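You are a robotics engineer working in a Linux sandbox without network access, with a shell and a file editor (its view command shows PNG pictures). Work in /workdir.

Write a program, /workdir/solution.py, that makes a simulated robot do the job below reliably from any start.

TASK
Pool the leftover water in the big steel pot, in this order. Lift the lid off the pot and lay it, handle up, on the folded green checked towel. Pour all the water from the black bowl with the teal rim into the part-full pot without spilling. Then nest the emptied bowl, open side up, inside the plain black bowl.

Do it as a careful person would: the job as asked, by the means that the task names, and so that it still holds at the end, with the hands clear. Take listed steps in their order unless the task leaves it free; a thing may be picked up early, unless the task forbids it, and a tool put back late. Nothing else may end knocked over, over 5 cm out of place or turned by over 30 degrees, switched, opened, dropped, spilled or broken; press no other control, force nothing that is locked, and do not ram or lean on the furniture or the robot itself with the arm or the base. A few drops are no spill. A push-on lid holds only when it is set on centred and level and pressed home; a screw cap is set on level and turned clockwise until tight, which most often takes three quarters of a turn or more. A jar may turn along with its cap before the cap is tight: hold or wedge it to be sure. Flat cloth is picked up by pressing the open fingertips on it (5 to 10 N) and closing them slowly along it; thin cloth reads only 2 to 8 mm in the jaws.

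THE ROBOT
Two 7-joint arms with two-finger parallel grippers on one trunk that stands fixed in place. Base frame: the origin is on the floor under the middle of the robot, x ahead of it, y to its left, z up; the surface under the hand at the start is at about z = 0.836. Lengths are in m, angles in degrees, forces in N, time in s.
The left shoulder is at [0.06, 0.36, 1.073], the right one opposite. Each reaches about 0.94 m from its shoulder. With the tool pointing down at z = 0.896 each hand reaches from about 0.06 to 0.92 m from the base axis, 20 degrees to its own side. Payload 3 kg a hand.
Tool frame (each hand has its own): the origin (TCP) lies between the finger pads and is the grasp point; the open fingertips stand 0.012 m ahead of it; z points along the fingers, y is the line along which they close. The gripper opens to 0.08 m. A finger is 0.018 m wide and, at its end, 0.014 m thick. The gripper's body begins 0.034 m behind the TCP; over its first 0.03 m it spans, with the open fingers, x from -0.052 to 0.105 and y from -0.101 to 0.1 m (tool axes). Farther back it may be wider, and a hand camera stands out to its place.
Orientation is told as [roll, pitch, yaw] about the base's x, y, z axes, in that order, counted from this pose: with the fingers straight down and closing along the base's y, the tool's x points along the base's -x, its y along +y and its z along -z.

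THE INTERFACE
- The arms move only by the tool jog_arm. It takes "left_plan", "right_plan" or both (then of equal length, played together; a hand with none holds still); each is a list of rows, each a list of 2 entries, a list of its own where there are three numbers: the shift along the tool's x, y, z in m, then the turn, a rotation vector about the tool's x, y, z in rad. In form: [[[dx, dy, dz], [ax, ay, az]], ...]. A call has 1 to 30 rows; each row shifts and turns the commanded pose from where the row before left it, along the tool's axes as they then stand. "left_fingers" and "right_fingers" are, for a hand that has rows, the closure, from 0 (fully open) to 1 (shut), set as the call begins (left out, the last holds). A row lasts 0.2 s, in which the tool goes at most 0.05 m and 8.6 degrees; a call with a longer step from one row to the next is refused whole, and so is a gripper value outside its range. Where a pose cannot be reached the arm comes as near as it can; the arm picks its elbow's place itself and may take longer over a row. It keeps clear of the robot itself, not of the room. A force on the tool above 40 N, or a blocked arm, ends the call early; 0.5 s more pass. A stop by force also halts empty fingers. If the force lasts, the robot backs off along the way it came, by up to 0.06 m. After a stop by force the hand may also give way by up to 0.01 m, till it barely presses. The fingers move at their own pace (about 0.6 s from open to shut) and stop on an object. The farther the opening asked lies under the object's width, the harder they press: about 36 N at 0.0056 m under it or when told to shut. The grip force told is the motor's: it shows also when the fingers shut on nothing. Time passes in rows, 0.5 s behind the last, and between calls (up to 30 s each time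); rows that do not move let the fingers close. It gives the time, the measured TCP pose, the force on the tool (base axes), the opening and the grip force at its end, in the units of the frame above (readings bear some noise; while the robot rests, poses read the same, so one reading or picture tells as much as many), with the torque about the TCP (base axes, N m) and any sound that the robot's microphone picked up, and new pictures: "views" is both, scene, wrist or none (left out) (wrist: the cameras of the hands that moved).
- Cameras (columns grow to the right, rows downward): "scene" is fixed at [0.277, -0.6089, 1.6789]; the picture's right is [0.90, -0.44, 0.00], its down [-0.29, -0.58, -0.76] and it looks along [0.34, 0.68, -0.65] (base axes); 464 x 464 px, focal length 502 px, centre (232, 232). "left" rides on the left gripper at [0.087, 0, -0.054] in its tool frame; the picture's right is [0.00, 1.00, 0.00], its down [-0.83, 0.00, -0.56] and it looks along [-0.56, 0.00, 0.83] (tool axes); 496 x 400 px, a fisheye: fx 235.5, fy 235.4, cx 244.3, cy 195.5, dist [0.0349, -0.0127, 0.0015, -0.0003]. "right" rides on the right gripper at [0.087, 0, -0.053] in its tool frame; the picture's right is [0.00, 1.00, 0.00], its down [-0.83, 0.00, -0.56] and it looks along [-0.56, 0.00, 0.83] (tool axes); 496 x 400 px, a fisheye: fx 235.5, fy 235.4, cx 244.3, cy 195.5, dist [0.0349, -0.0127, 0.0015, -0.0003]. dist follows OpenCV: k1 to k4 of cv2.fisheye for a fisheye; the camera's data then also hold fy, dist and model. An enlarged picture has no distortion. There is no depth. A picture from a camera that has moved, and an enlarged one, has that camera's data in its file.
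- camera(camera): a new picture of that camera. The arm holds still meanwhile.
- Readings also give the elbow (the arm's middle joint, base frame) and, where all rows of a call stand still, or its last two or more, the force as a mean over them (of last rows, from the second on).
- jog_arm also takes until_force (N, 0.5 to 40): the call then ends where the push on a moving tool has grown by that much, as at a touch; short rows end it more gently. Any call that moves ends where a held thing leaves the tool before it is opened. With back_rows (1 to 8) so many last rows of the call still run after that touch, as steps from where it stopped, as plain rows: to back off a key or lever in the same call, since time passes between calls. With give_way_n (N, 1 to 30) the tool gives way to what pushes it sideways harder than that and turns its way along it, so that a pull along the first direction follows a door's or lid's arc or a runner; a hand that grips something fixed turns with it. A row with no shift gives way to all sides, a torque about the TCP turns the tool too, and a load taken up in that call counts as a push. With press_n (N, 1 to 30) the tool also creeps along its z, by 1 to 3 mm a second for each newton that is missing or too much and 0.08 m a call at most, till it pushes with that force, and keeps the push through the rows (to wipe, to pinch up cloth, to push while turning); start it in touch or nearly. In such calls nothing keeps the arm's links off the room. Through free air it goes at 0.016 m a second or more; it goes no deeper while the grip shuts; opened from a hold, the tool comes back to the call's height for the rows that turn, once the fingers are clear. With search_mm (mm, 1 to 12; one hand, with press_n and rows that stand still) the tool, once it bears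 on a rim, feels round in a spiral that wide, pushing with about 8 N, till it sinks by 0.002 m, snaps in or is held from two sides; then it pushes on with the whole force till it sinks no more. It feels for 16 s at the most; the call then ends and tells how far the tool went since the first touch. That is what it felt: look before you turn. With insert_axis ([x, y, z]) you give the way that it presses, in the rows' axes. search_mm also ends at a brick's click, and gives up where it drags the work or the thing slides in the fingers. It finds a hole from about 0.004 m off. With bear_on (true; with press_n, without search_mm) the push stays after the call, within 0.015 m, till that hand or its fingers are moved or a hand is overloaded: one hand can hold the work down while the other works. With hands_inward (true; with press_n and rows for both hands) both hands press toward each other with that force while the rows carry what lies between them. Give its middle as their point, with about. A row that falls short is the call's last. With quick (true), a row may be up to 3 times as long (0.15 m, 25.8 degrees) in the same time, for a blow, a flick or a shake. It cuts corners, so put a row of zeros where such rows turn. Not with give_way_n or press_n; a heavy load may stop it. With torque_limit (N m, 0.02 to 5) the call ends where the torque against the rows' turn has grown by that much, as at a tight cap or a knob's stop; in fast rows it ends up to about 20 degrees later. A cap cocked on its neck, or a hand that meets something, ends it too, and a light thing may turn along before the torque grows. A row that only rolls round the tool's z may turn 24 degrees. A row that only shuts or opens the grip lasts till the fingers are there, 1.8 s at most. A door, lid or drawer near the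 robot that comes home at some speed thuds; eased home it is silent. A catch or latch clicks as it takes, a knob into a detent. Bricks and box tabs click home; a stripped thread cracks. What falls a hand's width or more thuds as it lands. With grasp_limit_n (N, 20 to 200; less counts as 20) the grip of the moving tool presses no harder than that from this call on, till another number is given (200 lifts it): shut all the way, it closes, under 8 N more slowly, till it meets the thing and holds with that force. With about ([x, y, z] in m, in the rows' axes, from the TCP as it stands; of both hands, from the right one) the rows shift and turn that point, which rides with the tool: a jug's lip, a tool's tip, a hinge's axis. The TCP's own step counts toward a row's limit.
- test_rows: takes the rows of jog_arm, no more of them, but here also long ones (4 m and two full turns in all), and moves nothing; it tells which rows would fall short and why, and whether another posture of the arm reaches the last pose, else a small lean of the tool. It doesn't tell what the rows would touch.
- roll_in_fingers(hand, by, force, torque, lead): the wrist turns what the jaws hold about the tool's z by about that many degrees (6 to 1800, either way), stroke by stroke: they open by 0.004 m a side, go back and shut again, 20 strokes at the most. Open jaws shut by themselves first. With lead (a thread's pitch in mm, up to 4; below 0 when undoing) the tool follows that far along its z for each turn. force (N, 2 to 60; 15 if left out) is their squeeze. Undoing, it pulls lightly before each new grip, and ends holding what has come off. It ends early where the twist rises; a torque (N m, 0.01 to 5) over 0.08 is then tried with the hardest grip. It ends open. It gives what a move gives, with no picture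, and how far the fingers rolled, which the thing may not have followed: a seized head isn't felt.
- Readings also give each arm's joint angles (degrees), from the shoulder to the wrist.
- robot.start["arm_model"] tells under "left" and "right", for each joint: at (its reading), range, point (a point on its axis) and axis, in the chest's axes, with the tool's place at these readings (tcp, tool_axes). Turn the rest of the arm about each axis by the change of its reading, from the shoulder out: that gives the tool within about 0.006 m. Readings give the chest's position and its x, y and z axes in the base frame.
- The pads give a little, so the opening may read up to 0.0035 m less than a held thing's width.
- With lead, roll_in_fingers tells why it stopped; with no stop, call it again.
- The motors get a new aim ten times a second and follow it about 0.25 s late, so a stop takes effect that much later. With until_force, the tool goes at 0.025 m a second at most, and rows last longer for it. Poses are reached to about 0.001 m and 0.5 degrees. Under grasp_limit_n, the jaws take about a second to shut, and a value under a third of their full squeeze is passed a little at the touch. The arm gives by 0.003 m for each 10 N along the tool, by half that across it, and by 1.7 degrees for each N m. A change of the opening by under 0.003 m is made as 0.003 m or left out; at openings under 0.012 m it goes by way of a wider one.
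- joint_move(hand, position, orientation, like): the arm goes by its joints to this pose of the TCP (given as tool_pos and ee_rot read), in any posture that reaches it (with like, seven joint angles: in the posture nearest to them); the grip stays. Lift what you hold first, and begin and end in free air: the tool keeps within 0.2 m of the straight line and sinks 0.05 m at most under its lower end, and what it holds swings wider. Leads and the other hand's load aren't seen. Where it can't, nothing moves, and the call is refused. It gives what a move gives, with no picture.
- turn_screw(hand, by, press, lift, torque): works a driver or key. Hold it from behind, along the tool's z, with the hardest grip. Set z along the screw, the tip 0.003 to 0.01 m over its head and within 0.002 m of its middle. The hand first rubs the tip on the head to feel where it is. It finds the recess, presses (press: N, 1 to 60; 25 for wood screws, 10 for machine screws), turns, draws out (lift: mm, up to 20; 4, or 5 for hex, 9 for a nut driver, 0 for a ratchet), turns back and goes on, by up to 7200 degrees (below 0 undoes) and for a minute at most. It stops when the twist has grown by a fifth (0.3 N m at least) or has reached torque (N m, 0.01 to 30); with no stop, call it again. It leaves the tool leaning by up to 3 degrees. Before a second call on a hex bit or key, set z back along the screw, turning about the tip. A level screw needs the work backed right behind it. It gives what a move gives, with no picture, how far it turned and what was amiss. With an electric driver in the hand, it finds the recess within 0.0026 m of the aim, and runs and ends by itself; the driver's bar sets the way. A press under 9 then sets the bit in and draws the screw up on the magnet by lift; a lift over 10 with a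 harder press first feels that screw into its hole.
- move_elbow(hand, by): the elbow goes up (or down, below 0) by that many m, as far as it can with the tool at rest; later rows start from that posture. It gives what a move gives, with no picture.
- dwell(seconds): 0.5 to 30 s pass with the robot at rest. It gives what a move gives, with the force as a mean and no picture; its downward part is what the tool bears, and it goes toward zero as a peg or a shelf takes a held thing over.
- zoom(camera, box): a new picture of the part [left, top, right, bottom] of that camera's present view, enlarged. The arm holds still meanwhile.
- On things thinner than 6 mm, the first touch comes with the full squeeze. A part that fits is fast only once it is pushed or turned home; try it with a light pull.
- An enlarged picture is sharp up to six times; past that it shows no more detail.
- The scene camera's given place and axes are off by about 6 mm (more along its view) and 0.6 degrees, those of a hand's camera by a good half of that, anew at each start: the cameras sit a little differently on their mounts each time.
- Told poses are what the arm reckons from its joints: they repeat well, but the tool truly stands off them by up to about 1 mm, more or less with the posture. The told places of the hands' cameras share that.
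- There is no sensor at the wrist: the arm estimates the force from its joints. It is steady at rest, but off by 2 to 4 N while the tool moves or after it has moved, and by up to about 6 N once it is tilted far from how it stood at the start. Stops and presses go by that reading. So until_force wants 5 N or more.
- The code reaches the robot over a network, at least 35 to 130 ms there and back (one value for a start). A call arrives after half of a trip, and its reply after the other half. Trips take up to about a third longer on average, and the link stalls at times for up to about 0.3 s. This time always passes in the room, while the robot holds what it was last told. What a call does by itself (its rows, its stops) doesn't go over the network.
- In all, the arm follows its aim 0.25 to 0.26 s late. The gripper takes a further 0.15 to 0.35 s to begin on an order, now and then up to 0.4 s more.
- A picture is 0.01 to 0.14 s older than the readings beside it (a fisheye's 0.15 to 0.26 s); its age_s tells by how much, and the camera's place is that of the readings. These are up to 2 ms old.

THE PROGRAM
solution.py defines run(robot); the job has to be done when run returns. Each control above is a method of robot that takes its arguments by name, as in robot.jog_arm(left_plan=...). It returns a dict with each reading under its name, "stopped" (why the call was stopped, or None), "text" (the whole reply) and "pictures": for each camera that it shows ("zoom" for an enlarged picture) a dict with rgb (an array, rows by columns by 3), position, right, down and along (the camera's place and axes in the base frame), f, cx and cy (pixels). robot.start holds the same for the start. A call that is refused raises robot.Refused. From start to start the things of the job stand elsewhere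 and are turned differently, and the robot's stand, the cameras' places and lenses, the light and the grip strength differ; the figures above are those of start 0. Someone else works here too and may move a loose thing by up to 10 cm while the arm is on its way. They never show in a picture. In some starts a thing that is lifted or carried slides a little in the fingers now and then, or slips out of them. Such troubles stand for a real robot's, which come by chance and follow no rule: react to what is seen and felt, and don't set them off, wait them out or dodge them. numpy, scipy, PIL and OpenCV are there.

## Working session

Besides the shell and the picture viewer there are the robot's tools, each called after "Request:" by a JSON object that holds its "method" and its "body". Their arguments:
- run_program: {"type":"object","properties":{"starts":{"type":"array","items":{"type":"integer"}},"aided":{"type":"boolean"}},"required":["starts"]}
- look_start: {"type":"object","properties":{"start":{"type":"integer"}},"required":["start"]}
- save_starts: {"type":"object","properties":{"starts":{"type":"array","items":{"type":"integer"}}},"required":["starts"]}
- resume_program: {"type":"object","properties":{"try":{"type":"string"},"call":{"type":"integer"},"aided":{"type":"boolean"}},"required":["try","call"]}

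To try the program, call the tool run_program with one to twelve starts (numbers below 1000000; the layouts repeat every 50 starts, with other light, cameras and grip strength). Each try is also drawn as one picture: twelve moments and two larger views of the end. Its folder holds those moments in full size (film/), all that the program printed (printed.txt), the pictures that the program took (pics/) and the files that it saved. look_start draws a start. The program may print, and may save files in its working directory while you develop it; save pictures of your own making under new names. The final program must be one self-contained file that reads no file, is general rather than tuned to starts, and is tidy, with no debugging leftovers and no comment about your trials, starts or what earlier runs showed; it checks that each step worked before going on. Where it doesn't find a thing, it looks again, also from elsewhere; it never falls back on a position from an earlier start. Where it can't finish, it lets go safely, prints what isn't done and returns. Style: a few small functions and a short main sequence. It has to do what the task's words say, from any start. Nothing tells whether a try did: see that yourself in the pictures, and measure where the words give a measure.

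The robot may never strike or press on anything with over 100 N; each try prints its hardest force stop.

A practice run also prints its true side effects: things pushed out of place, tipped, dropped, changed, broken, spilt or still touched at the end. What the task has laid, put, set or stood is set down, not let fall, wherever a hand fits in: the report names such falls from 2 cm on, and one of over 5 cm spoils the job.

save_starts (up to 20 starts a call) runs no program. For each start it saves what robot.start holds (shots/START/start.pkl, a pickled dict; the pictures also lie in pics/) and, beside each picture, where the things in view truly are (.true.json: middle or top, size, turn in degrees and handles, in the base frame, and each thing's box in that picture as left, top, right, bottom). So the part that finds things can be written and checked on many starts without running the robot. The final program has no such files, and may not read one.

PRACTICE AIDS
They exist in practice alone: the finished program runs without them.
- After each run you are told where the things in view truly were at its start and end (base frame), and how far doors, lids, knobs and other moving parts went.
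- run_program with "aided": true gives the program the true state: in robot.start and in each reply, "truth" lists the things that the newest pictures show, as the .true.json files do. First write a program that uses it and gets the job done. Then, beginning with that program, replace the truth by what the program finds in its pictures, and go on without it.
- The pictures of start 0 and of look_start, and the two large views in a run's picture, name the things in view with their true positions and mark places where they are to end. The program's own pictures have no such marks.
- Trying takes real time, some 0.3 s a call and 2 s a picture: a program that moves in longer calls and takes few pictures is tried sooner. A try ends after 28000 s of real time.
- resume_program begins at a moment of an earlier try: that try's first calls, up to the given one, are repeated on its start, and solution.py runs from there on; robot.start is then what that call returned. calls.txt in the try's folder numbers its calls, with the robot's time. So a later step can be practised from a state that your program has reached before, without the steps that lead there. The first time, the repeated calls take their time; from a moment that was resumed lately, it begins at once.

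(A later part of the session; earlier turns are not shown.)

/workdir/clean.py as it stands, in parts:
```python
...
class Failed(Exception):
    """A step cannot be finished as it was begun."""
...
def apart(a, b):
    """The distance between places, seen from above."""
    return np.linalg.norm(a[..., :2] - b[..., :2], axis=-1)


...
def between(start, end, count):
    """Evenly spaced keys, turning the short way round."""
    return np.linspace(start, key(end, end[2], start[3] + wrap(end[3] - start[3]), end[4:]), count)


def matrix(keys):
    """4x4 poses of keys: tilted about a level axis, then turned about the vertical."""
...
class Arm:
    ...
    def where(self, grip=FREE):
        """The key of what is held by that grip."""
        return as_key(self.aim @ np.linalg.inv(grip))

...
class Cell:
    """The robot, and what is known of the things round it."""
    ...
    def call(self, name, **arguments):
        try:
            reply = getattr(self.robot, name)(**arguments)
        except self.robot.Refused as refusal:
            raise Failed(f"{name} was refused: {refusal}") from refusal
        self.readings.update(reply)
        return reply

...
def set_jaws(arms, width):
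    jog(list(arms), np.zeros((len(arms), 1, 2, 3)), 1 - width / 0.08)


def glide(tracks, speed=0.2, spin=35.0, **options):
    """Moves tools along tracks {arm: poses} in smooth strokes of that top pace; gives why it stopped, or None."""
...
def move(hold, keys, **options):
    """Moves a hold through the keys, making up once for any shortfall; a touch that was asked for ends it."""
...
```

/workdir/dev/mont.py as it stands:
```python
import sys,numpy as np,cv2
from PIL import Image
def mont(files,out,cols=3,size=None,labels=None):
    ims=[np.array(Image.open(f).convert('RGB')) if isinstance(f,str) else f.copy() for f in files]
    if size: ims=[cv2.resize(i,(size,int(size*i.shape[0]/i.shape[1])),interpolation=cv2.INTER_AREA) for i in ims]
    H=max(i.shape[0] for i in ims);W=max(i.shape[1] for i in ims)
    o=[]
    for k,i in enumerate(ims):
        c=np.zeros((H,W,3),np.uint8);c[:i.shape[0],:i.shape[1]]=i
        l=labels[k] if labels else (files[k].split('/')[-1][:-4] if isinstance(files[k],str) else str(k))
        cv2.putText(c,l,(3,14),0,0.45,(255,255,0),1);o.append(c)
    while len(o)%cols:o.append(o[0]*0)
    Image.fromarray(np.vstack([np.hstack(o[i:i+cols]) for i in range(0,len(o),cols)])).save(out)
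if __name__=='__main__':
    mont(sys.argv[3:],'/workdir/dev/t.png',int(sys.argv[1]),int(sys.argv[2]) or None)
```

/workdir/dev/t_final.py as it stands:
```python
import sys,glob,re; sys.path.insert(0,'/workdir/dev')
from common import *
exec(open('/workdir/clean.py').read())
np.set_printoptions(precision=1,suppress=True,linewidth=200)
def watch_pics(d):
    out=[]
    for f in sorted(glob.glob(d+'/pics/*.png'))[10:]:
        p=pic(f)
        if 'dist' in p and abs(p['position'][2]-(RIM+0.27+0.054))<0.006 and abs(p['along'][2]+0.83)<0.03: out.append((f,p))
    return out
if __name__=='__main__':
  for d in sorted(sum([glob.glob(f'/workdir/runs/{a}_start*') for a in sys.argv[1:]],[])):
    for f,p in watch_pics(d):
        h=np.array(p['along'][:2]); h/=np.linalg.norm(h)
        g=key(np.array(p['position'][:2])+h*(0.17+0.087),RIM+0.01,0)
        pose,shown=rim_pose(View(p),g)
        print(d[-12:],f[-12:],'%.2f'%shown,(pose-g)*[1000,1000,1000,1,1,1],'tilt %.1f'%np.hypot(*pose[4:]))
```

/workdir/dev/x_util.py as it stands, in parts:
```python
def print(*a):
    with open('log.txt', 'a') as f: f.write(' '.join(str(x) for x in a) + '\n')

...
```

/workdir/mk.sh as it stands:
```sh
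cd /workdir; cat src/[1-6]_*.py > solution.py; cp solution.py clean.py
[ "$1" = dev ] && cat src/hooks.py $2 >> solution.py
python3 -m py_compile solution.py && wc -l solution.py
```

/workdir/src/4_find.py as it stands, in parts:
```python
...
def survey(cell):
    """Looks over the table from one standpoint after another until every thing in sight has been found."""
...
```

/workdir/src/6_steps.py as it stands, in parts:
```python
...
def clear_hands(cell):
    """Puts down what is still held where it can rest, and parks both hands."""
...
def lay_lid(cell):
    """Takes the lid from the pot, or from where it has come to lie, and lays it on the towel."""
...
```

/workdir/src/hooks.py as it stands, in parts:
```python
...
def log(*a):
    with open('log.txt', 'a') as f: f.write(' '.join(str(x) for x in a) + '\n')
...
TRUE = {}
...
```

Request:
{"method": "run_program", "body": {"starts": [40,41,42,43,44,45,46,47,48,49]}}

```text
start 40: the program ran to its end; ended at 350 s after 120 calls; force stops 0; side effects: stock pot lid was dropped, not set down; pot lid was let fall 7 cm into its place; picture: runs/037_start40/film.png
truly, at the start (base frame, m): pot lid middle [0.562, -0.118, 1.026], turned -130.0 degrees; folded tea towel middle [0.632, 0.224, 0.844], turned -174.0 degrees; plastic bowl middle [0.345, 0.2, 0.869], turned -174.0 degrees; stock pot middle [0.562, -0.118, 0.942], turned -82.0 degrees; black bowl top [0.414, 0.483, 0.84], turned -99.0 degrees; plastic bowl middle [0.414, 0.483, 0.869], turned -99.0 degrees
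truly, at the end (base frame, m): pot lid middle [0.621, 0.07, 0.965], turned -43.0 degrees; folded tea towel middle [0.632, 0.224, 0.844], turned -174.0 degrees; plastic bowl middle [0.345, 0.2, 0.869], turned -174.0 degrees; stock pot middle [0.562, -0.118, 0.942], turned -82.0 degrees; black bowl top [0.414, 0.483, 0.84], turned -99.0 degrees; plastic bowl middle [0.414, 0.483, 0.869], turned -99.0 degrees
Setback: what was held has left the fingers
Setback: the fingers shut on nothing
Setback: the fingers shut on nothing
Setback: the fingers shut on nothing
Setback: the fingers shut on nothing
Setback: the fingers shut on nothing
Setback: the fingers shut on nothing
Not done: lay the lid on the towel; pour the water into the pot; nest the bowl in the black one (it failed at every attempt)

start 41: the program ran to its end; ended at 738 s after 174 calls; force stops 0; side effects: none; picture: runs/037_start41/film.png
truly, at the start (base frame, m): pot lid middle [0.562, -0.168, 1.026], turned -130.0 degrees; folded tea towel middle [0.625, 0.336, 0.844], turned 13.0 degrees; plastic bowl middle [0.297, -0.095, 0.869], turned -170.0 degrees; stock pot middle [0.562, -0.168, 0.942], turned -82.0 degrees; black bowl top [0.358, 0.28, 0.84], turned 100.0 degrees
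truly, at the end (base frame, m): pot lid middle [0.632, 0.34, 0.87], turned 15.0 degrees; folded tea towel middle [0.625, 0.336, 0.844], turned 13.0 degrees; plastic bowl middle [0.363, 0.279, 0.885], turned 168.0 degrees; stock pot middle [0.562, -0.168, 0.942], turned -82.0 degrees; black bowl top [0.356, 0.273, 0.84], turned 102.0 degrees
Setback: the bowl does not sit level in the black one
Setback: the bowl does not sit level in the black one
Setback: the bowl does not sit level in the black one
Setback: the bowl does not sit level in the black one
Setback: the bowl does not sit level in the black one
Setback: the bowl does not sit level in the black one
Setback: the bowl does not sit level in the black one
Not done: nest the bowl in the black one (it failed at every attempt)

start 42: the program ran to its end; ended at 182 s after 69 calls; force stops 0; side effects: none; picture: runs/037_start42/film.png
truly, at the start (base frame, m): pot lid middle [0.562, -0.118, 1.026], turned -130.0 degrees; folded tea towel middle [0.571, 0.219, 0.844], turned 158.0 degrees; plastic bowl middle [0.32, 0.08, 0.869], turned -90.0 degrees; stock pot middle [0.562, -0.118, 0.942], turned -82.0 degrees; black bowl top [0.333, 0.3, 0.84], turned -137.0 degrees; plastic bowl middle [0.333, 0.3, 0.869], turned -137.0 degrees
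truly, at the end (base frame, m): pot lid middle [0.57, 0.211, 0.87], turned 0.0 degrees; plastic bowl middle [0.329, 0.301, 0.882], turned -106.0 degrees; stock pot middle [0.562, -0.118, 0.942], turned -82.0 degrees; black bowl top [0.327, 0.301, 0.84], turned -137.0 degrees

start 43: the program ran to its end; ended at 192 s after 70 calls; force stops 0; side effects: none; picture: runs/037_start43/film.png
truly, at the start (base frame, m): pot lid middle [0.612, -0.168, 1.026], turned -130.0 degrees; folded tea towel middle [0.611, 0.413, 0.844], turned -112.0 degrees; plastic bowl middle [0.346, 0.081, 0.869], turned 87.0 degrees; stock pot middle [0.612, -0.168, 0.942], turned -82.0 degrees; black bowl top [0.355, 0.317, 0.84], turned -24.0 degrees
truly, at the end (base frame, m): pot lid middle [0.622, 0.405, 0.87], turned 30.0 degrees; plastic bowl middle [0.354, 0.309, 0.881], turned 128.0 degrees; stock pot middle [0.612, -0.168, 0.942], turned -82.0 degrees; black bowl top [0.352, 0.307, 0.84], turned -26.0 degrees; plastic bowl middle [0.352, 0.307, 0.869], turned -26.0 degrees

start 44: the program ran to its end; ended at 180 s after 70 calls; force stops 0; side effects: none; picture: runs/037_start44/film.png
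truly, at the start (base frame, m): pot lid middle [0.597, -0.269, 1.026], turned -175.0 degrees; folded tea towel middle [0.851, 0.019, 0.844], turned -50.0 degrees; plastic bowl middle [0.612, 0.122, 0.869], turned 59.0 degrees; stock pot middle [0.597, -0.269, 0.942], turned -127.0 degrees; black bowl top [0.839, 0.34, 0.84], turned 31.0 degrees
truly, at the end (base frame, m): pot lid middle [0.836, 0.035, 0.87], turned 165.0 degrees; plastic bowl middle [0.843, 0.34, 0.881], turned 146.0 degrees; stock pot middle [0.597, -0.269, 0.942], turned -127.0 degrees; black bowl top [0.846, 0.337, 0.84], turned 34.0 degrees

start 45: the program ran to its end; ended at 171 s after 69 calls; force stops 0; side effects: none; picture: runs/037_start45/film.png
truly, at the start (base frame, m): pot lid middle [0.562, -0.118, 1.026], turned -130.0 degrees; folded tea towel middle [0.536, 0.234, 0.844], turned -18.0 degrees; plastic bowl middle [0.288, -0.087, 0.869], turned -83.0 degrees; stock pot middle [0.562, -0.118, 0.942], turned -82.0 degrees; black bowl top [0.292, 0.279, 0.84], turned -149.0 degrees
truly, at the end (base frame, m): pot lid middle [0.537, 0.236, 0.87], turned 15.0 degrees; plastic bowl middle [0.295, 0.281, 0.884], turned 154.0 degrees; stock pot middle [0.562, -0.118, 0.942], turned -82.0 degrees; black bowl top [0.291, 0.282, 0.84], turned -148.0 degrees

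start 46: the program ran to its end; ended at 198 s after 70 calls; force stops 0; side effects: none; picture: runs/037_start46/film.png
truly, at the start (base frame, m): pot lid middle [0.526, -0.339, 1.026], turned -175.0 degrees; folded tea towel middle [0.829, -0.042, 0.844], turned -135.0 degrees; plastic bowl middle [0.49, 0.028, 0.869], turned 135.0 degrees; stock pot middle [0.526, -0.339, 0.942], turned -127.0 degrees; black bowl top [0.705, 0.233, 0.84], turned 37.0 degrees
truly, at the end (base frame, m): pot lid middle [0.823, -0.041, 0.87], turned -30.0 degrees; plastic bowl middle [0.706, 0.234, 0.883], turned -154.0 degrees; stock pot middle [0.526, -0.339, 0.942], turned -127.0 degrees; black bowl top [0.708, 0.236, 0.84], turned 36.0 degrees

start 47: the program ran to its end; ended at 186 s after 70 calls; force stops 0; side effects: none; picture: runs/037_start47/film.png
truly, at the start (base frame, m): pot lid middle [0.562, -0.218, 1.026], turned -130.0 degrees; folded tea towel middle [0.531, 0.083, 0.844], turned 54.0 degrees; plastic bowl middle [0.296, -0.206, 0.869], turned 0.0 degrees; stock pot middle [0.562, -0.218, 0.942], turned -82.0 degrees; black bowl top [0.283, 0.203, 0.84], turned -78.0 degrees
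truly, at the end (base frame, m): pot lid middle [0.531, 0.093, 0.87], turned -120.0 degrees; plastic bowl middle [0.28, 0.203, 0.882], turned -130.0 degrees; stock pot middle [0.562, -0.218, 0.942], turned -82.0 degrees; black bowl top [0.278, 0.205, 0.84], turned -77.0 degrees; rag bag middle [0.62, 0.72, 0.962], turned -70.0 degrees

start 48: the program ran to its end; ended at 225 s after 86 calls; force stops 0; side effects: none; picture: runs/037_start48/film.png
truly, at the start (base frame, m): pot lid middle [0.612, -0.168, 1.026], turned -130.0 degrees; folded tea towel middle [0.655, 0.253, 0.844], turned -110.0 degrees; plastic bowl middle [0.37, 0.03, 0.869], turned -90.0 degrees; stock pot middle [0.612, -0.168, 0.942], turned -82.0 degrees; black bowl top [0.404, 0.492, 0.84], turned 64.0 degrees; plastic bowl middle [0.404, 0.492, 0.869], turned 64.0 degrees
truly, at the end (base frame, m): pot lid middle [0.657, 0.246, 0.87], turned -45.0 degrees; plastic bowl middle [0.407, 0.487, 0.883], turned 3.0 degrees; stock pot middle [0.612, -0.168, 0.942], turned -82.0 degrees; black bowl top [0.408, 0.483, 0.84], turned 65.0 degrees; plastic bowl middle [0.408, 0.483, 0.869], turned 65.0 degrees
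Setback: what was held has left the fingers

start 49: the program ran to its end; ended at 188 s after 71 calls; force stops 0; side effects: none; picture: runs/037_start49/film.png
truly, at the start (base frame, m): pot lid middle [0.562, -0.068, 1.026], turned -130.0 degrees; folded tea towel middle [0.565, 0.5, 0.844], turned 67.0 degrees; plastic bowl middle [0.289, -0.021, 0.869], turned 67.0 degrees; stock pot middle [0.562, -0.068, 0.942], turned -82.0 degrees; black bowl top [0.307, 0.579, 0.84], turned -74.0 degrees
truly, at the end (base frame, m): pot lid middle [0.562, 0.498, 0.87], turned 15.0 degrees; plastic bowl middle [0.311, 0.578, 0.881], turned 116.0 degrees; stock pot middle [0.562, -0.068, 0.942], turned -82.0 degrees; black bowl top [0.311, 0.577, 0.84], turned -71.0 degrees; plastic bowl middle [0.311, 0.577, 0.869], turned -71.0 degrees
```

View /workdir/runs/037_start40/film.png

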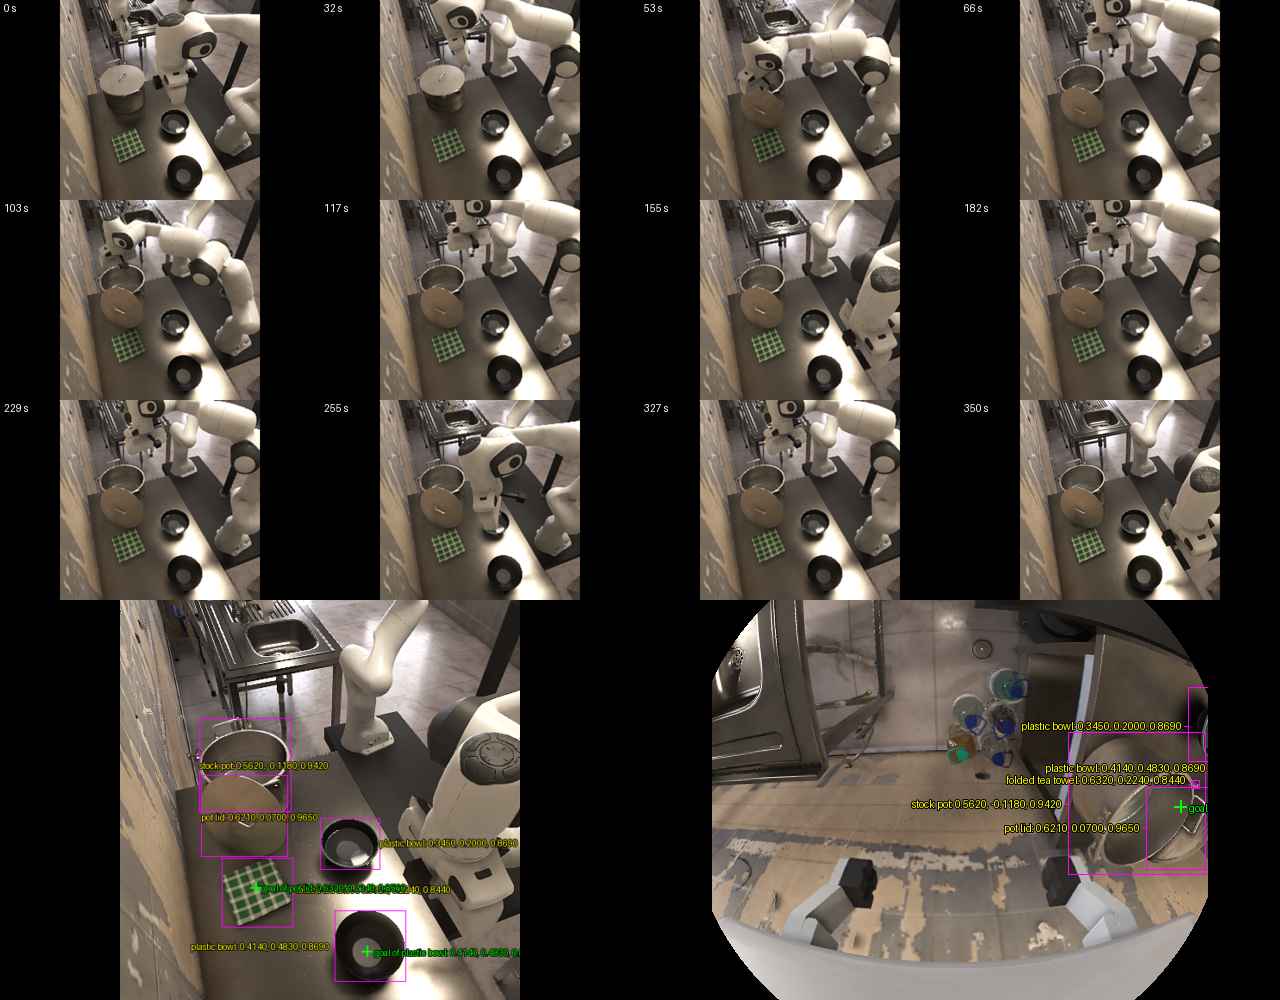

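```bash
cd /workdir && sed -n '7,24p' runs/037_start40/calls.txt | tr '\n' ';'; echo; sed -n '7,24p' runs/037_start48/calls.txt | tr '\n' ';'; echo; cd dev; python3 t_final.py 037 | cut -c1-110
```

```text
7 10.2 s camera;8 31.5 s jog_arm;9 33.0 s jog_arm;10 38.8 s jog_arm;11 39.0 s camera;12 41.0 s jog_arm;13 44.6 s jog_arm;14 46.0 s jog_arm;15 48.8 s jog_arm;16 52.8 s jog_arm;17 57.6 s jog_arm;18 58.8 s jog_arm;19 58.9 s camera;20 59.0 s camera;21 60.2 s jog_arm;22 62.5 s jog_arm;23 62.6 s camera;24 66.2 s jog_arm;
7 10.0 s camera;8 31.4 s jog_arm;9 32.6 s jog_arm;10 37.3 s jog_arm;11 37.4 s camera;12 39.5 s jog_arm;13 43.0 s jog_arm;14 44.2 s jog_arm;15 46.8 s jog_arm;16 53.3 s jog_arm;17 54.4 s jog_arm;18 54.4 s camera;19 54.5 s camera;20 55.6 s jog_arm;21 57.9 s jog_arm;22 58.0 s camera;23 61.5 s jog_arm;24 61.6 s camera;
/037_start41 089_left.png 1.00 [ 4.6  5.   9.3  0.   8.3 -9.8] tilt 12.8
/037_start41 111_left.png 1.00 [ 4.7  4.8  9.7  0.   8.3 -9.8] tilt 12.9
/037_start41 131_left.png 0.97 [ 2.   2.5  9.6  0.   8.2 -9.6] tilt 12.7
/037_start41 151_left.png 1.00 [ 3.1  3.8  9.4  0.   8.3 -9.7] tilt 12.8
/037_start41 170_left.png 0.97 [ 1.3  3.3  9.4  0.   8.3 -9.7] tilt 12.8
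/037_start41 190_left.png 1.00 [ 5.5  2.9  9.3  0.   8.2 -9.8] tilt 12.8
/037_start41 209_left.png 1.00 [ 8.1  0.4  9.1  0.   8.2 -9.6] tilt 12.7
/037_start42 086_left.png 1.00 [-2.7  2.9  7.   0.   0.9 -2.5] tilt 2.6
/037_start43 087_left.png 0.98 [ 0.1 -1.6  2.2  0.   2.2 -2.3] tilt 3.2
/037_start44 088_left.png 1.00 [ 4.6 -3.8  1.6  0.   4.   3.5] tilt 5.3
/037_start45 086_left.png 1.00 [-5.5  0.5  8.   0.  -0.8 -4.9] tilt 4.9
/037_start46 089_left.png 1.00 [-0.9  3.4  7.3  0.  -2.7  2. ] tilt 3.3
/037_start47 085_left.png 1.00 [-3.8  1.7  7.7  0.  -2.3 -0.9] tilt 2.5
/037_start48 107_left.png 1.00 [-4.6 -5.6 11.2  0.   5.9  2.5] tilt 6.4
/037_start49 090_left.png 1.00 [ 0.5 -6.3  4.   0.   2.7 -0. ] tilt 2.7
```

```bash
cd /workdir && cp solution.py dev/final_037.py && cat > solution.py <<'E'
def show(tag, r):
    lid = [o for o in r.get('truth', []) if o['name'] == 'pot lid']
    print(tag, r['clock'], r['left_tool_pos'], r['left_ee_rot'], 'F', r['left_force'], 'M', r['left_moment'], 'w', r['left_width'], r['left_grip_force'], r['stopped'],
          [(o['centre'], o.get('tilt'), o.get('yaw')) for o in lid][:1], [l for l in r['text'].split('\n') if 'sound' in l])
def run(robot):
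    show('start', robot.start)
    for k in range(4):
        show('cam', robot.camera(camera='left')); show('scene', robot.camera(camera='scene'))
        show('dwell', robot.dwell(seconds=1))
E
```

```text
(no output)
```

Request:
{"method": "resume_program", "body": {"try": "037_start40", "call": 15, "aided": true}}

```text
start 40: the program crashed; ended at 49 s after 1 calls; force stops 0; side effects: stock pot lid is still touched; picture: runs/038_start40/film.png
truly, at the start (base frame, m): pot lid middle [0.562, -0.118, 1.026], turned -130.0 degrees; folded tea towel middle [0.632, 0.224, 0.844], turned -174.0 degrees; plastic bowl middle [0.345, 0.2, 0.869], turned -174.0 degrees; stock pot middle [0.562, -0.118, 0.942], turned -82.0 degrees; black bowl top [0.414, 0.483, 0.84], turned -99.0 degrees; plastic bowl middle [0.414, 0.483, 0.869], turned -99.0 degrees
truly, at the end (base frame, m): pot lid middle [0.559, -0.115, 1.094], turned -134.0 degrees; folded tea towel middle [0.632, 0.224, 0.844], turned -174.0 degrees; plastic bowl middle [0.345, 0.2, 0.869], turned -174.0 degrees; stock pot middle [0.562, -0.118, 0.942], turned -82.0 degrees; black bowl top [0.414, 0.483, 0.84], turned -99.0 degrees
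start 48.8 [0.5561, -0.1182, 1.1028] [0.1, 0.2, -133.8] F [-2.9, 1.9, -4.1] M [-0.13, -0.28, -0.2] w 0.0063 39.0 None [([0.559, -0.115, 1.094], 0, -134.0)] []
Traceback (most recent call last):
  File "solution.py", line 8, in run
    show('cam', robot.camera(camera='left')); show('scene', robot.camera(camera='scene'))
    ~~~~^^^^^^^^^^^^^^^^^^^^^^^^^^^^^^^^^^^^
  File "solution.py", line 3, in show
    print(tag, r['clock'], r['left_tool_pos'], r['left_ee_rot'], 'F', r['left_force'], 'M', r['left_moment'], 'w', r['left_width'], r['left_grip_force'], r['stopped'],
               ~^^^^^^^^^
KeyError: 'clock'
```

Request:
{"method": "resume_program", "body": {"try": "037_start40", "call": 16, "aided": true}}

```text
start 40: the program crashed; ended at 53 s after 1 calls; force stops 0; side effects: stock pot lid was dropped, not set down; pot lid was let fall 7 cm into its place; picture: runs/039_start40/film.png
truly, at the start (base frame, m): pot lid middle [0.562, -0.118, 1.026], turned -130.0 degrees; folded tea towel middle [0.632, 0.224, 0.844], turned -174.0 degrees; plastic bowl middle [0.345, 0.2, 0.869], turned -174.0 degrees; stock pot middle [0.562, -0.118, 0.942], turned -82.0 degrees; black bowl top [0.414, 0.483, 0.84], turned -99.0 degrees; plastic bowl middle [0.414, 0.483, 0.869], turned -99.0 degrees
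truly, at the end (base frame, m): pot lid middle [0.621, 0.07, 0.965], turned -43.0 degrees; folded tea towel middle [0.632, 0.224, 0.844], turned -174.0 degrees; plastic bowl middle [0.345, 0.2, 0.869], turned -174.0 degrees; stock pot middle [0.562, -0.118, 0.942], turned -82.0 degrees; black bowl top [0.414, 0.483, 0.84], turned -99.0 degrees
start 52.8 [0.5912, 0.0475, 1.1036] [0.0, -0.1, -60.6] F [-2.0, 1.8, -0.1] M [-0.17, -0.23, -0.07] w 0.0 30.3 stopped in row 16 (left hand): the held thing left the tool; the commanded pose is now the measured one [([0.621, 0.07, 0.965], 72, -43.0)] []
Traceback (most recent call last):
  File "solution.py", line 8, in run
    show('cam', robot.camera(camera='left')); show('scene', robot.camera(camera='scene'))
    ~~~~^^^^^^^^^^^^^^^^^^^^^^^^^^^^^^^^^^^^
  File "solution.py", line 3, in show
    print(tag, r['clock'], r['left_tool_pos'], r['left_ee_rot'], 'F', r['left_force'], 'M', r['left_moment'], 'w', r['left_width'], r['left_grip_force'], r['stopped'],
               ~^^^^^^^^^
KeyError: 'clock'
```

```bash
cd /workdir && cat > src/drop.py <<'E'
_rng = np.random.default_rng()
_travel = travel
_dropped = []
def travel(hold, goal, **options):
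    (arm, grip), = hold.items()
    if options.get('speed') == 0.14 and not _dropped:
        here = arm.where(grip); d = _rng.uniform(*DROP); _dropped.append(d)
        way = between(here, goal, 101); k = min(int(100 * d / apart(here, goal)), 90)
        move(hold, [way[k]], speed=0.14)
        tracks = {arm: matrix(way[k:k + 9]) @ grip}
        glide(tracks, speed=0.1, closure=0.75); set_jaws([arm], 0)
        r = arm.cell.call('dwell', seconds=1); arm.cell.call('camera', camera='scene')
        log('DROP %.3f' % d, TRUE['lid']['centre'], 'tilt', TRUE['lid']['tilt'], 'yaw', TRUE['lid']['yaw'], 'pot', TRUE['pot']['centre'])
        print('DROP %.3f' % d, 'tilt', TRUE['lid']['tilt'])
        raise Failed('dropped')
    return _travel(hold, goal, **options)
DROP = (0.04, 0.27)
E
cat > src/drop_only.py <<'E'
import json
def run(robot):
    cell = Cell(robot); survey(cell)
    try: lay_lid(cell)
    except Failed:
        clear_hands(cell); n = cell.n; survey(cell)
        json.dump({'lid': TRUE['lid'], 'pot': TRUE['pot'], 'places': {k: list(v) for k, v in cell.places.items()}}, open('lid.json', 'w'))
E
bash mk.sh dev "src/drop.py src/drop_only.py"
```

```text
1052 solution.py
```

Request:
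{"method": "run_program", "body": {"starts": [0,1,2,3,4,5,6,7,8,9,10,11], "aided": true}}

```text
start 0: the program ran to its end; ended at 68 s after 29 calls; force stops 0; side effects: stock pot lid was dropped, not set down; pot lid was let fall 12 cm into its place; picture: runs/040_start0/film.png
truly, at the start (base frame, m): pot lid middle [0.612, -0.068, 1.026], turned -130.0 degrees; folded tea towel middle [0.613, 0.269, 0.844], turned 51.0 degrees; plastic bowl middle [0.363, 0.285, 0.869], turned 5.0 degrees; stock pot middle [0.612, -0.068, 0.942], turned -82.0 degrees; black bowl top [0.493, 0.526, 0.84], turned -26.0 degrees
truly, at the end (base frame, m): pot lid middle [0.593, 0.141, 0.966], turned 34.0 degrees; folded tea towel middle [0.614, 0.273, 0.844], turned 52.0 degrees; plastic bowl middle [0.363, 0.285, 0.869], turned 5.0 degrees; stock pot middle [0.612, -0.068, 0.942], turned -82.0 degrees; black bowl top [0.493, 0.526, 0.84], turned -26.0 degrees
DROP 0.198 tilt 89

start 1: the program ran to its end; ended at 71 s after 29 calls; force stops 0; side effects: stock pot lid was dropped, not set down; pot lid was let fall 12 cm into its place; picture: runs/040_start1/film.png
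truly, at the start (base frame, m): pot lid middle [0.562, -0.168, 1.026], turned -130.0 degrees; folded tea towel middle [0.63, 0.141, 0.844], turned 169.0 degrees; plastic bowl middle [0.282, 0.092, 0.869], turned 94.0 degrees; stock pot middle [0.562, -0.168, 0.942], turned -82.0 degrees; black bowl top [0.314, 0.329, 0.84], turned 166.0 degrees
truly, at the end (base frame, m): pot lid middle [0.616, 0.062, 0.966], turned -26.0 degrees; folded tea towel middle [0.63, 0.141, 0.844], turned 170.0 degrees; plastic bowl middle [0.282, 0.092, 0.869], turned 94.0 degrees; stock pot middle [0.562, -0.168, 0.942], turned -82.0 degrees; black bowl top [0.314, 0.329, 0.84], turned 166.0 degrees
DROP 0.216 tilt 55

start 2: the program ran to its end; ended at 67 s after 29 calls; force stops 0; side effects: stock pot lid was dropped, not set down; pot lid was let fall 10 cm into its place; picture: runs/040_start2/film.png
truly, at the start (base frame, m): pot lid middle [0.562, -0.118, 1.026], turned -130.0 degrees; folded tea towel middle [0.708, 0.282, 0.844], turned -10.0 degrees; plastic bowl middle [0.351, 0.182, 0.869], turned 79.0 degrees; stock pot middle [0.562, -0.118, 0.942], turned -82.0 degrees; black bowl top [0.471, 0.512, 0.84], turned 19.0 degrees
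truly, at the end (base frame, m): pot lid middle [0.602, 0.07, 0.966], turned -21.0 degrees; folded tea towel middle [0.708, 0.282, 0.844], turned -10.0 degrees; plastic bowl middle [0.351, 0.182, 0.869], turned 79.0 degrees; stock pot middle [0.562, -0.118, 0.942], turned -82.0 degrees; black bowl top [0.471, 0.512, 0.84], turned 19.0 degrees
DROP 0.170 tilt 82

start 3: the program ran to its end; ended at 69 s after 29 calls; force stops 0; side effects: stock pot lid was dropped, not set down; pot lid was let fall 21 cm into its place; picture: runs/040_start3/film.png
truly, at the start (base frame, m): pot lid middle [0.562, -0.068, 1.026], turned -130.0 degrees; folded tea towel middle [0.61, 0.267, 0.844], turned -18.0 degrees; plastic bowl middle [0.29, 0.015, 0.869], turned -21.0 degrees; stock pot middle [0.562, -0.068, 0.942], turned -82.0 degrees; black bowl top [0.519, 0.499, 0.84], turned 16.0 degrees
truly, at the end (base frame, m): pot lid middle [0.621, 0.208, 0.87], turned 6.0 degrees; folded tea towel middle [0.612, 0.27, 0.844], turned -18.0 degrees; plastic bowl middle [0.29, 0.015, 0.869], turned -21.0 degrees; stock pot middle [0.562, -0.068, 0.942], turned -82.0 degrees; black bowl top [0.519, 0.499, 0.84], turned 16.0 degrees
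DROP 0.253 tilt 0

start 4: the program ran to its end; ended at 67 s after 29 calls; force stops 0; side effects: stock pot lid was dropped, not set down; pot lid was let fall 9 cm into its place; picture: runs/040_start4/film.png
truly, at the start (base frame, m): pot lid middle [0.562, -0.118, 1.026], turned -130.0 degrees; folded tea towel middle [0.617, 0.443, 0.844], turned 126.0 degrees; plastic bowl middle [0.43, 0.201, 0.869], turned -128.0 degrees; stock pot middle [0.562, -0.118, 0.942], turned -82.0 degrees; black bowl top [0.305, 0.46, 0.84], turned 42.0 degrees
truly, at the end (base frame, m): pot lid middle [0.614, 0.084, 0.963], turned -45.0 degrees; folded tea towel middle [0.617, 0.443, 0.844], turned 126.0 degrees; plastic bowl middle [0.429, 0.201, 0.869], turned -128.0 degrees; stock pot middle [0.562, -0.118, 0.942], turned -82.0 degrees; black bowl top [0.305, 0.46, 0.84], turned 42.0 degrees
DROP 0.220 tilt 68

start 5: the program ran to its end; ended at 67 s after 29 calls; force stops 0; side effects: pot lid was let fall 4 cm into its place; picture: runs/040_start5/film.png
truly, at the start (base frame, m): pot lid middle [0.562, -0.218, 1.026], turned -130.0 degrees; folded tea towel middle [0.595, 0.162, 0.844], turned 48.0 degrees; plastic bowl middle [0.281, -0.097, 0.869], turned -95.0 degrees; stock pot middle [0.562, -0.218, 0.942], turned -82.0 degrees; black bowl top [0.297, 0.228, 0.84], turned -37.0 degrees
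truly, at the end (base frame, m): pot lid middle [0.571, -0.154, 1.039], turned -130.0 degrees; folded tea towel middle [0.595, 0.162, 0.844], turned 48.0 degrees; plastic bowl middle [0.281, -0.097, 0.869], turned -95.0 degrees; stock pot middle [0.562, -0.218, 0.942], turned -82.0 degrees; black bowl top [0.297, 0.228, 0.84], turned -37.0 degrees
DROP 0.080 tilt 18

start 6: the program ran to its end; ended at 67 s after 29 calls; force stops 0; side effects: pot lid was let fall 4 cm into its place; picture: runs/040_start6/film.png
truly, at the start (base frame, m): pot lid middle [0.612, -0.068, 1.026], turned -130.0 degrees; folded tea towel middle [0.741, 0.286, 0.844], turned 40.0 degrees; plastic bowl middle [0.329, 0.062, 0.869], turned -79.0 degrees; stock pot middle [0.612, -0.068, 0.942], turned -82.0 degrees; black bowl top [0.346, 0.428, 0.84], turned 49.0 degrees; plastic bowl middle [0.346, 0.428, 0.869], turned 49.0 degrees
truly, at the end (base frame, m): pot lid middle [0.64, 0.04, 1.05], turned -85.0 degrees; folded tea towel middle [0.741, 0.286, 0.844], turned 40.0 degrees; plastic bowl middle [0.329, 0.062, 0.869], turned -79.0 degrees; stock pot middle [0.612, -0.068, 0.942], turned -82.0 degrees; black bowl top [0.346, 0.428, 0.84], turned 49.0 degrees
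DROP 0.113 tilt 12

start 7: the program ran to its end; ended at 92 s after 31 calls; force stops 0; side effects: stock pot lid was dropped, not set down; pot lid was let fall 6 cm into its place; picture: runs/040_start7/film.png
truly, at the start (base frame, m): pot lid middle [0.562, -0.068, 1.026], turned -130.0 degrees; folded tea towel middle [0.598, 0.41, 0.844], turned 173.0 degrees; plastic bowl middle [0.287, 0.017, 0.869], turned 116.0 degrees; stock pot middle [0.562, -0.068, 0.942], turned -82.0 degrees; black bowl top [0.29, 0.384, 0.84], turned 59.0 degrees; plastic bowl middle [0.29, 0.384, 0.869], turned 59.0 degrees
truly, at the end (base frame, m): pot lid middle [0.562, -0.008, 1.037], turned -113.0 degrees; folded tea towel middle [0.598, 0.41, 0.844], turned 173.0 degrees; plastic bowl middle [0.287, 0.017, 0.869], turned 116.0 degrees; stock pot middle [0.562, -0.068, 0.942], turned -82.0 degrees
DROP 0.072 tilt 16

start 8: the program ran to its end; ended at 69 s after 29 calls; force stops 0; side effects: stock pot lid was dropped, not set down; pot lid was let fall 11 cm into its place; picture: runs/040_start8/film.png
truly, at the start (base frame, m): pot lid middle [0.562, -0.118, 1.026], turned -130.0 degrees; folded tea towel middle [0.671, 0.339, 0.844], turned -1.0 degrees; plastic bowl middle [0.305, 0.282, 0.869], turned -98.0 degrees; stock pot middle [0.562, -0.118, 0.942], turned -82.0 degrees; black bowl top [0.369, 0.538, 0.84], turned -8.0 degrees; plastic bowl middle [0.369, 0.538, 0.869], turned -8.0 degrees
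truly, at the end (base frame, m): pot lid middle [0.595, 0.068, 0.967], turned -15.0 degrees; folded tea towel middle [0.671, 0.339, 0.844], turned -1.0 degrees; plastic bowl middle [0.305, 0.282, 0.869], turned -98.0 degrees; stock pot middle [0.562, -0.118, 0.942], turned -82.0 degrees; black bowl top [0.369, 0.538, 0.84], turned -8.0 degrees
DROP 0.173 tilt 85

start 9: the program ran to its end; ended at 66 s after 29 calls; force stops 0; side effects: stock pot lid was dropped, not set down; pot lid was let fall 23 cm into its place; picture: runs/040_start9/film.png
truly, at the start (base frame, m): pot lid middle [0.562, -0.068, 1.026], turned -130.0 degrees; folded tea towel middle [0.651, 0.365, 0.844], turned -74.0 degrees; plastic bowl middle [0.297, 0.146, 0.869], turned 87.0 degrees; stock pot middle [0.562, -0.068, 0.942], turned -82.0 degrees; black bowl top [0.357, 0.361, 0.84], turned -29.0 degrees
truly, at the end (base frame, m): pot lid middle [0.602, 0.189, 0.853], turned -43.0 degrees; folded tea towel middle [0.652, 0.401, 0.844], turned -91.0 degrees; plastic bowl middle [0.297, 0.146, 0.869], turned 87.0 degrees; stock pot middle [0.562, -0.068, 0.942], turned -82.0 degrees; black bowl top [0.357, 0.361, 0.84], turned -29.0 degrees
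DROP 0.245 tilt 0

start 10: the program ran to its end; ended at 67 s after 29 calls; force stops 0; side effects: stock pot lid was dropped, not set down; pot lid was let fall 12 cm into its place; picture: runs/040_start10/film.png
truly, at the start (base frame, m): pot lid middle [0.562, -0.068, 1.026], turned -130.0 degrees; folded tea towel middle [0.703, 0.346, 0.844], turned 31.0 degrees; plastic bowl middle [0.344, 0.255, 0.869], turned 7.0 degrees; stock pot middle [0.562, -0.068, 0.942], turned -82.0 degrees; black bowl top [0.404, 0.527, 0.84], turned -36.0 degrees
truly, at the end (base frame, m): pot lid middle [0.614, 0.128, 0.963], turned -53.0 degrees; folded tea towel middle [0.703, 0.346, 0.844], turned 31.0 degrees; plastic bowl middle [0.344, 0.255, 0.869], turned 7.0 degrees; stock pot middle [0.562, -0.068, 0.942], turned -82.0 degrees; black bowl top [0.404, 0.527, 0.84], turned -36.0 degrees
DROP 0.195 tilt 72

start 11: the program ran to its end; ended at 70 s after 30 calls; force stops 0; side effects: pot lid was let fall 4 cm into its place; picture: runs/040_start11/film.png
truly, at the start (base frame, m): pot lid middle [0.597, -0.269, 1.026], turned -175.0 degrees; folded tea towel middle [0.878, 0.016, 0.844], turned 64.0 degrees; plastic bowl middle [0.499, -0.015, 0.869], turned 136.0 degrees; stock pot middle [0.597, -0.269, 0.942], turned -127.0 degrees; black bowl top [0.725, 0.244, 0.84], turned -52.0 degrees
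truly, at the end (base frame, m): pot lid middle [0.641, -0.214, 1.039], turned 178.0 degrees; folded tea towel middle [0.878, 0.016, 0.844], turned 64.0 degrees; plastic bowl middle [0.499, -0.015, 0.869], turned 136.0 degrees; stock pot middle [0.597, -0.269, 0.942], turned -127.0 degrees; black bowl top [0.725, 0.244, 0.84], turned -52.0 degrees
DROP 0.069 tilt 16
```

```bash
cd /workdir && ls runs/040_start0/pics | grep png | tr '\n' ' '; python3 - <<'E'
import glob,sys; sys.path.insert(0,'dev')
from mont import mont
fs=[sorted(glob.glob(f'runs/040_start{s}/pics/*left.png'))[-1] for s in range(12)]
mont(fs,'dev/t.png',4,400,[str(s) for s in range(12)])
E
```

```text
000_left.png 000_right.png 000_scene.png 001_left.png 002_right.png 006_left.png 009_left.png 015_left.png 026_scene.png 030_left.png 031_right.png 034_left.png 037_left.png 
```

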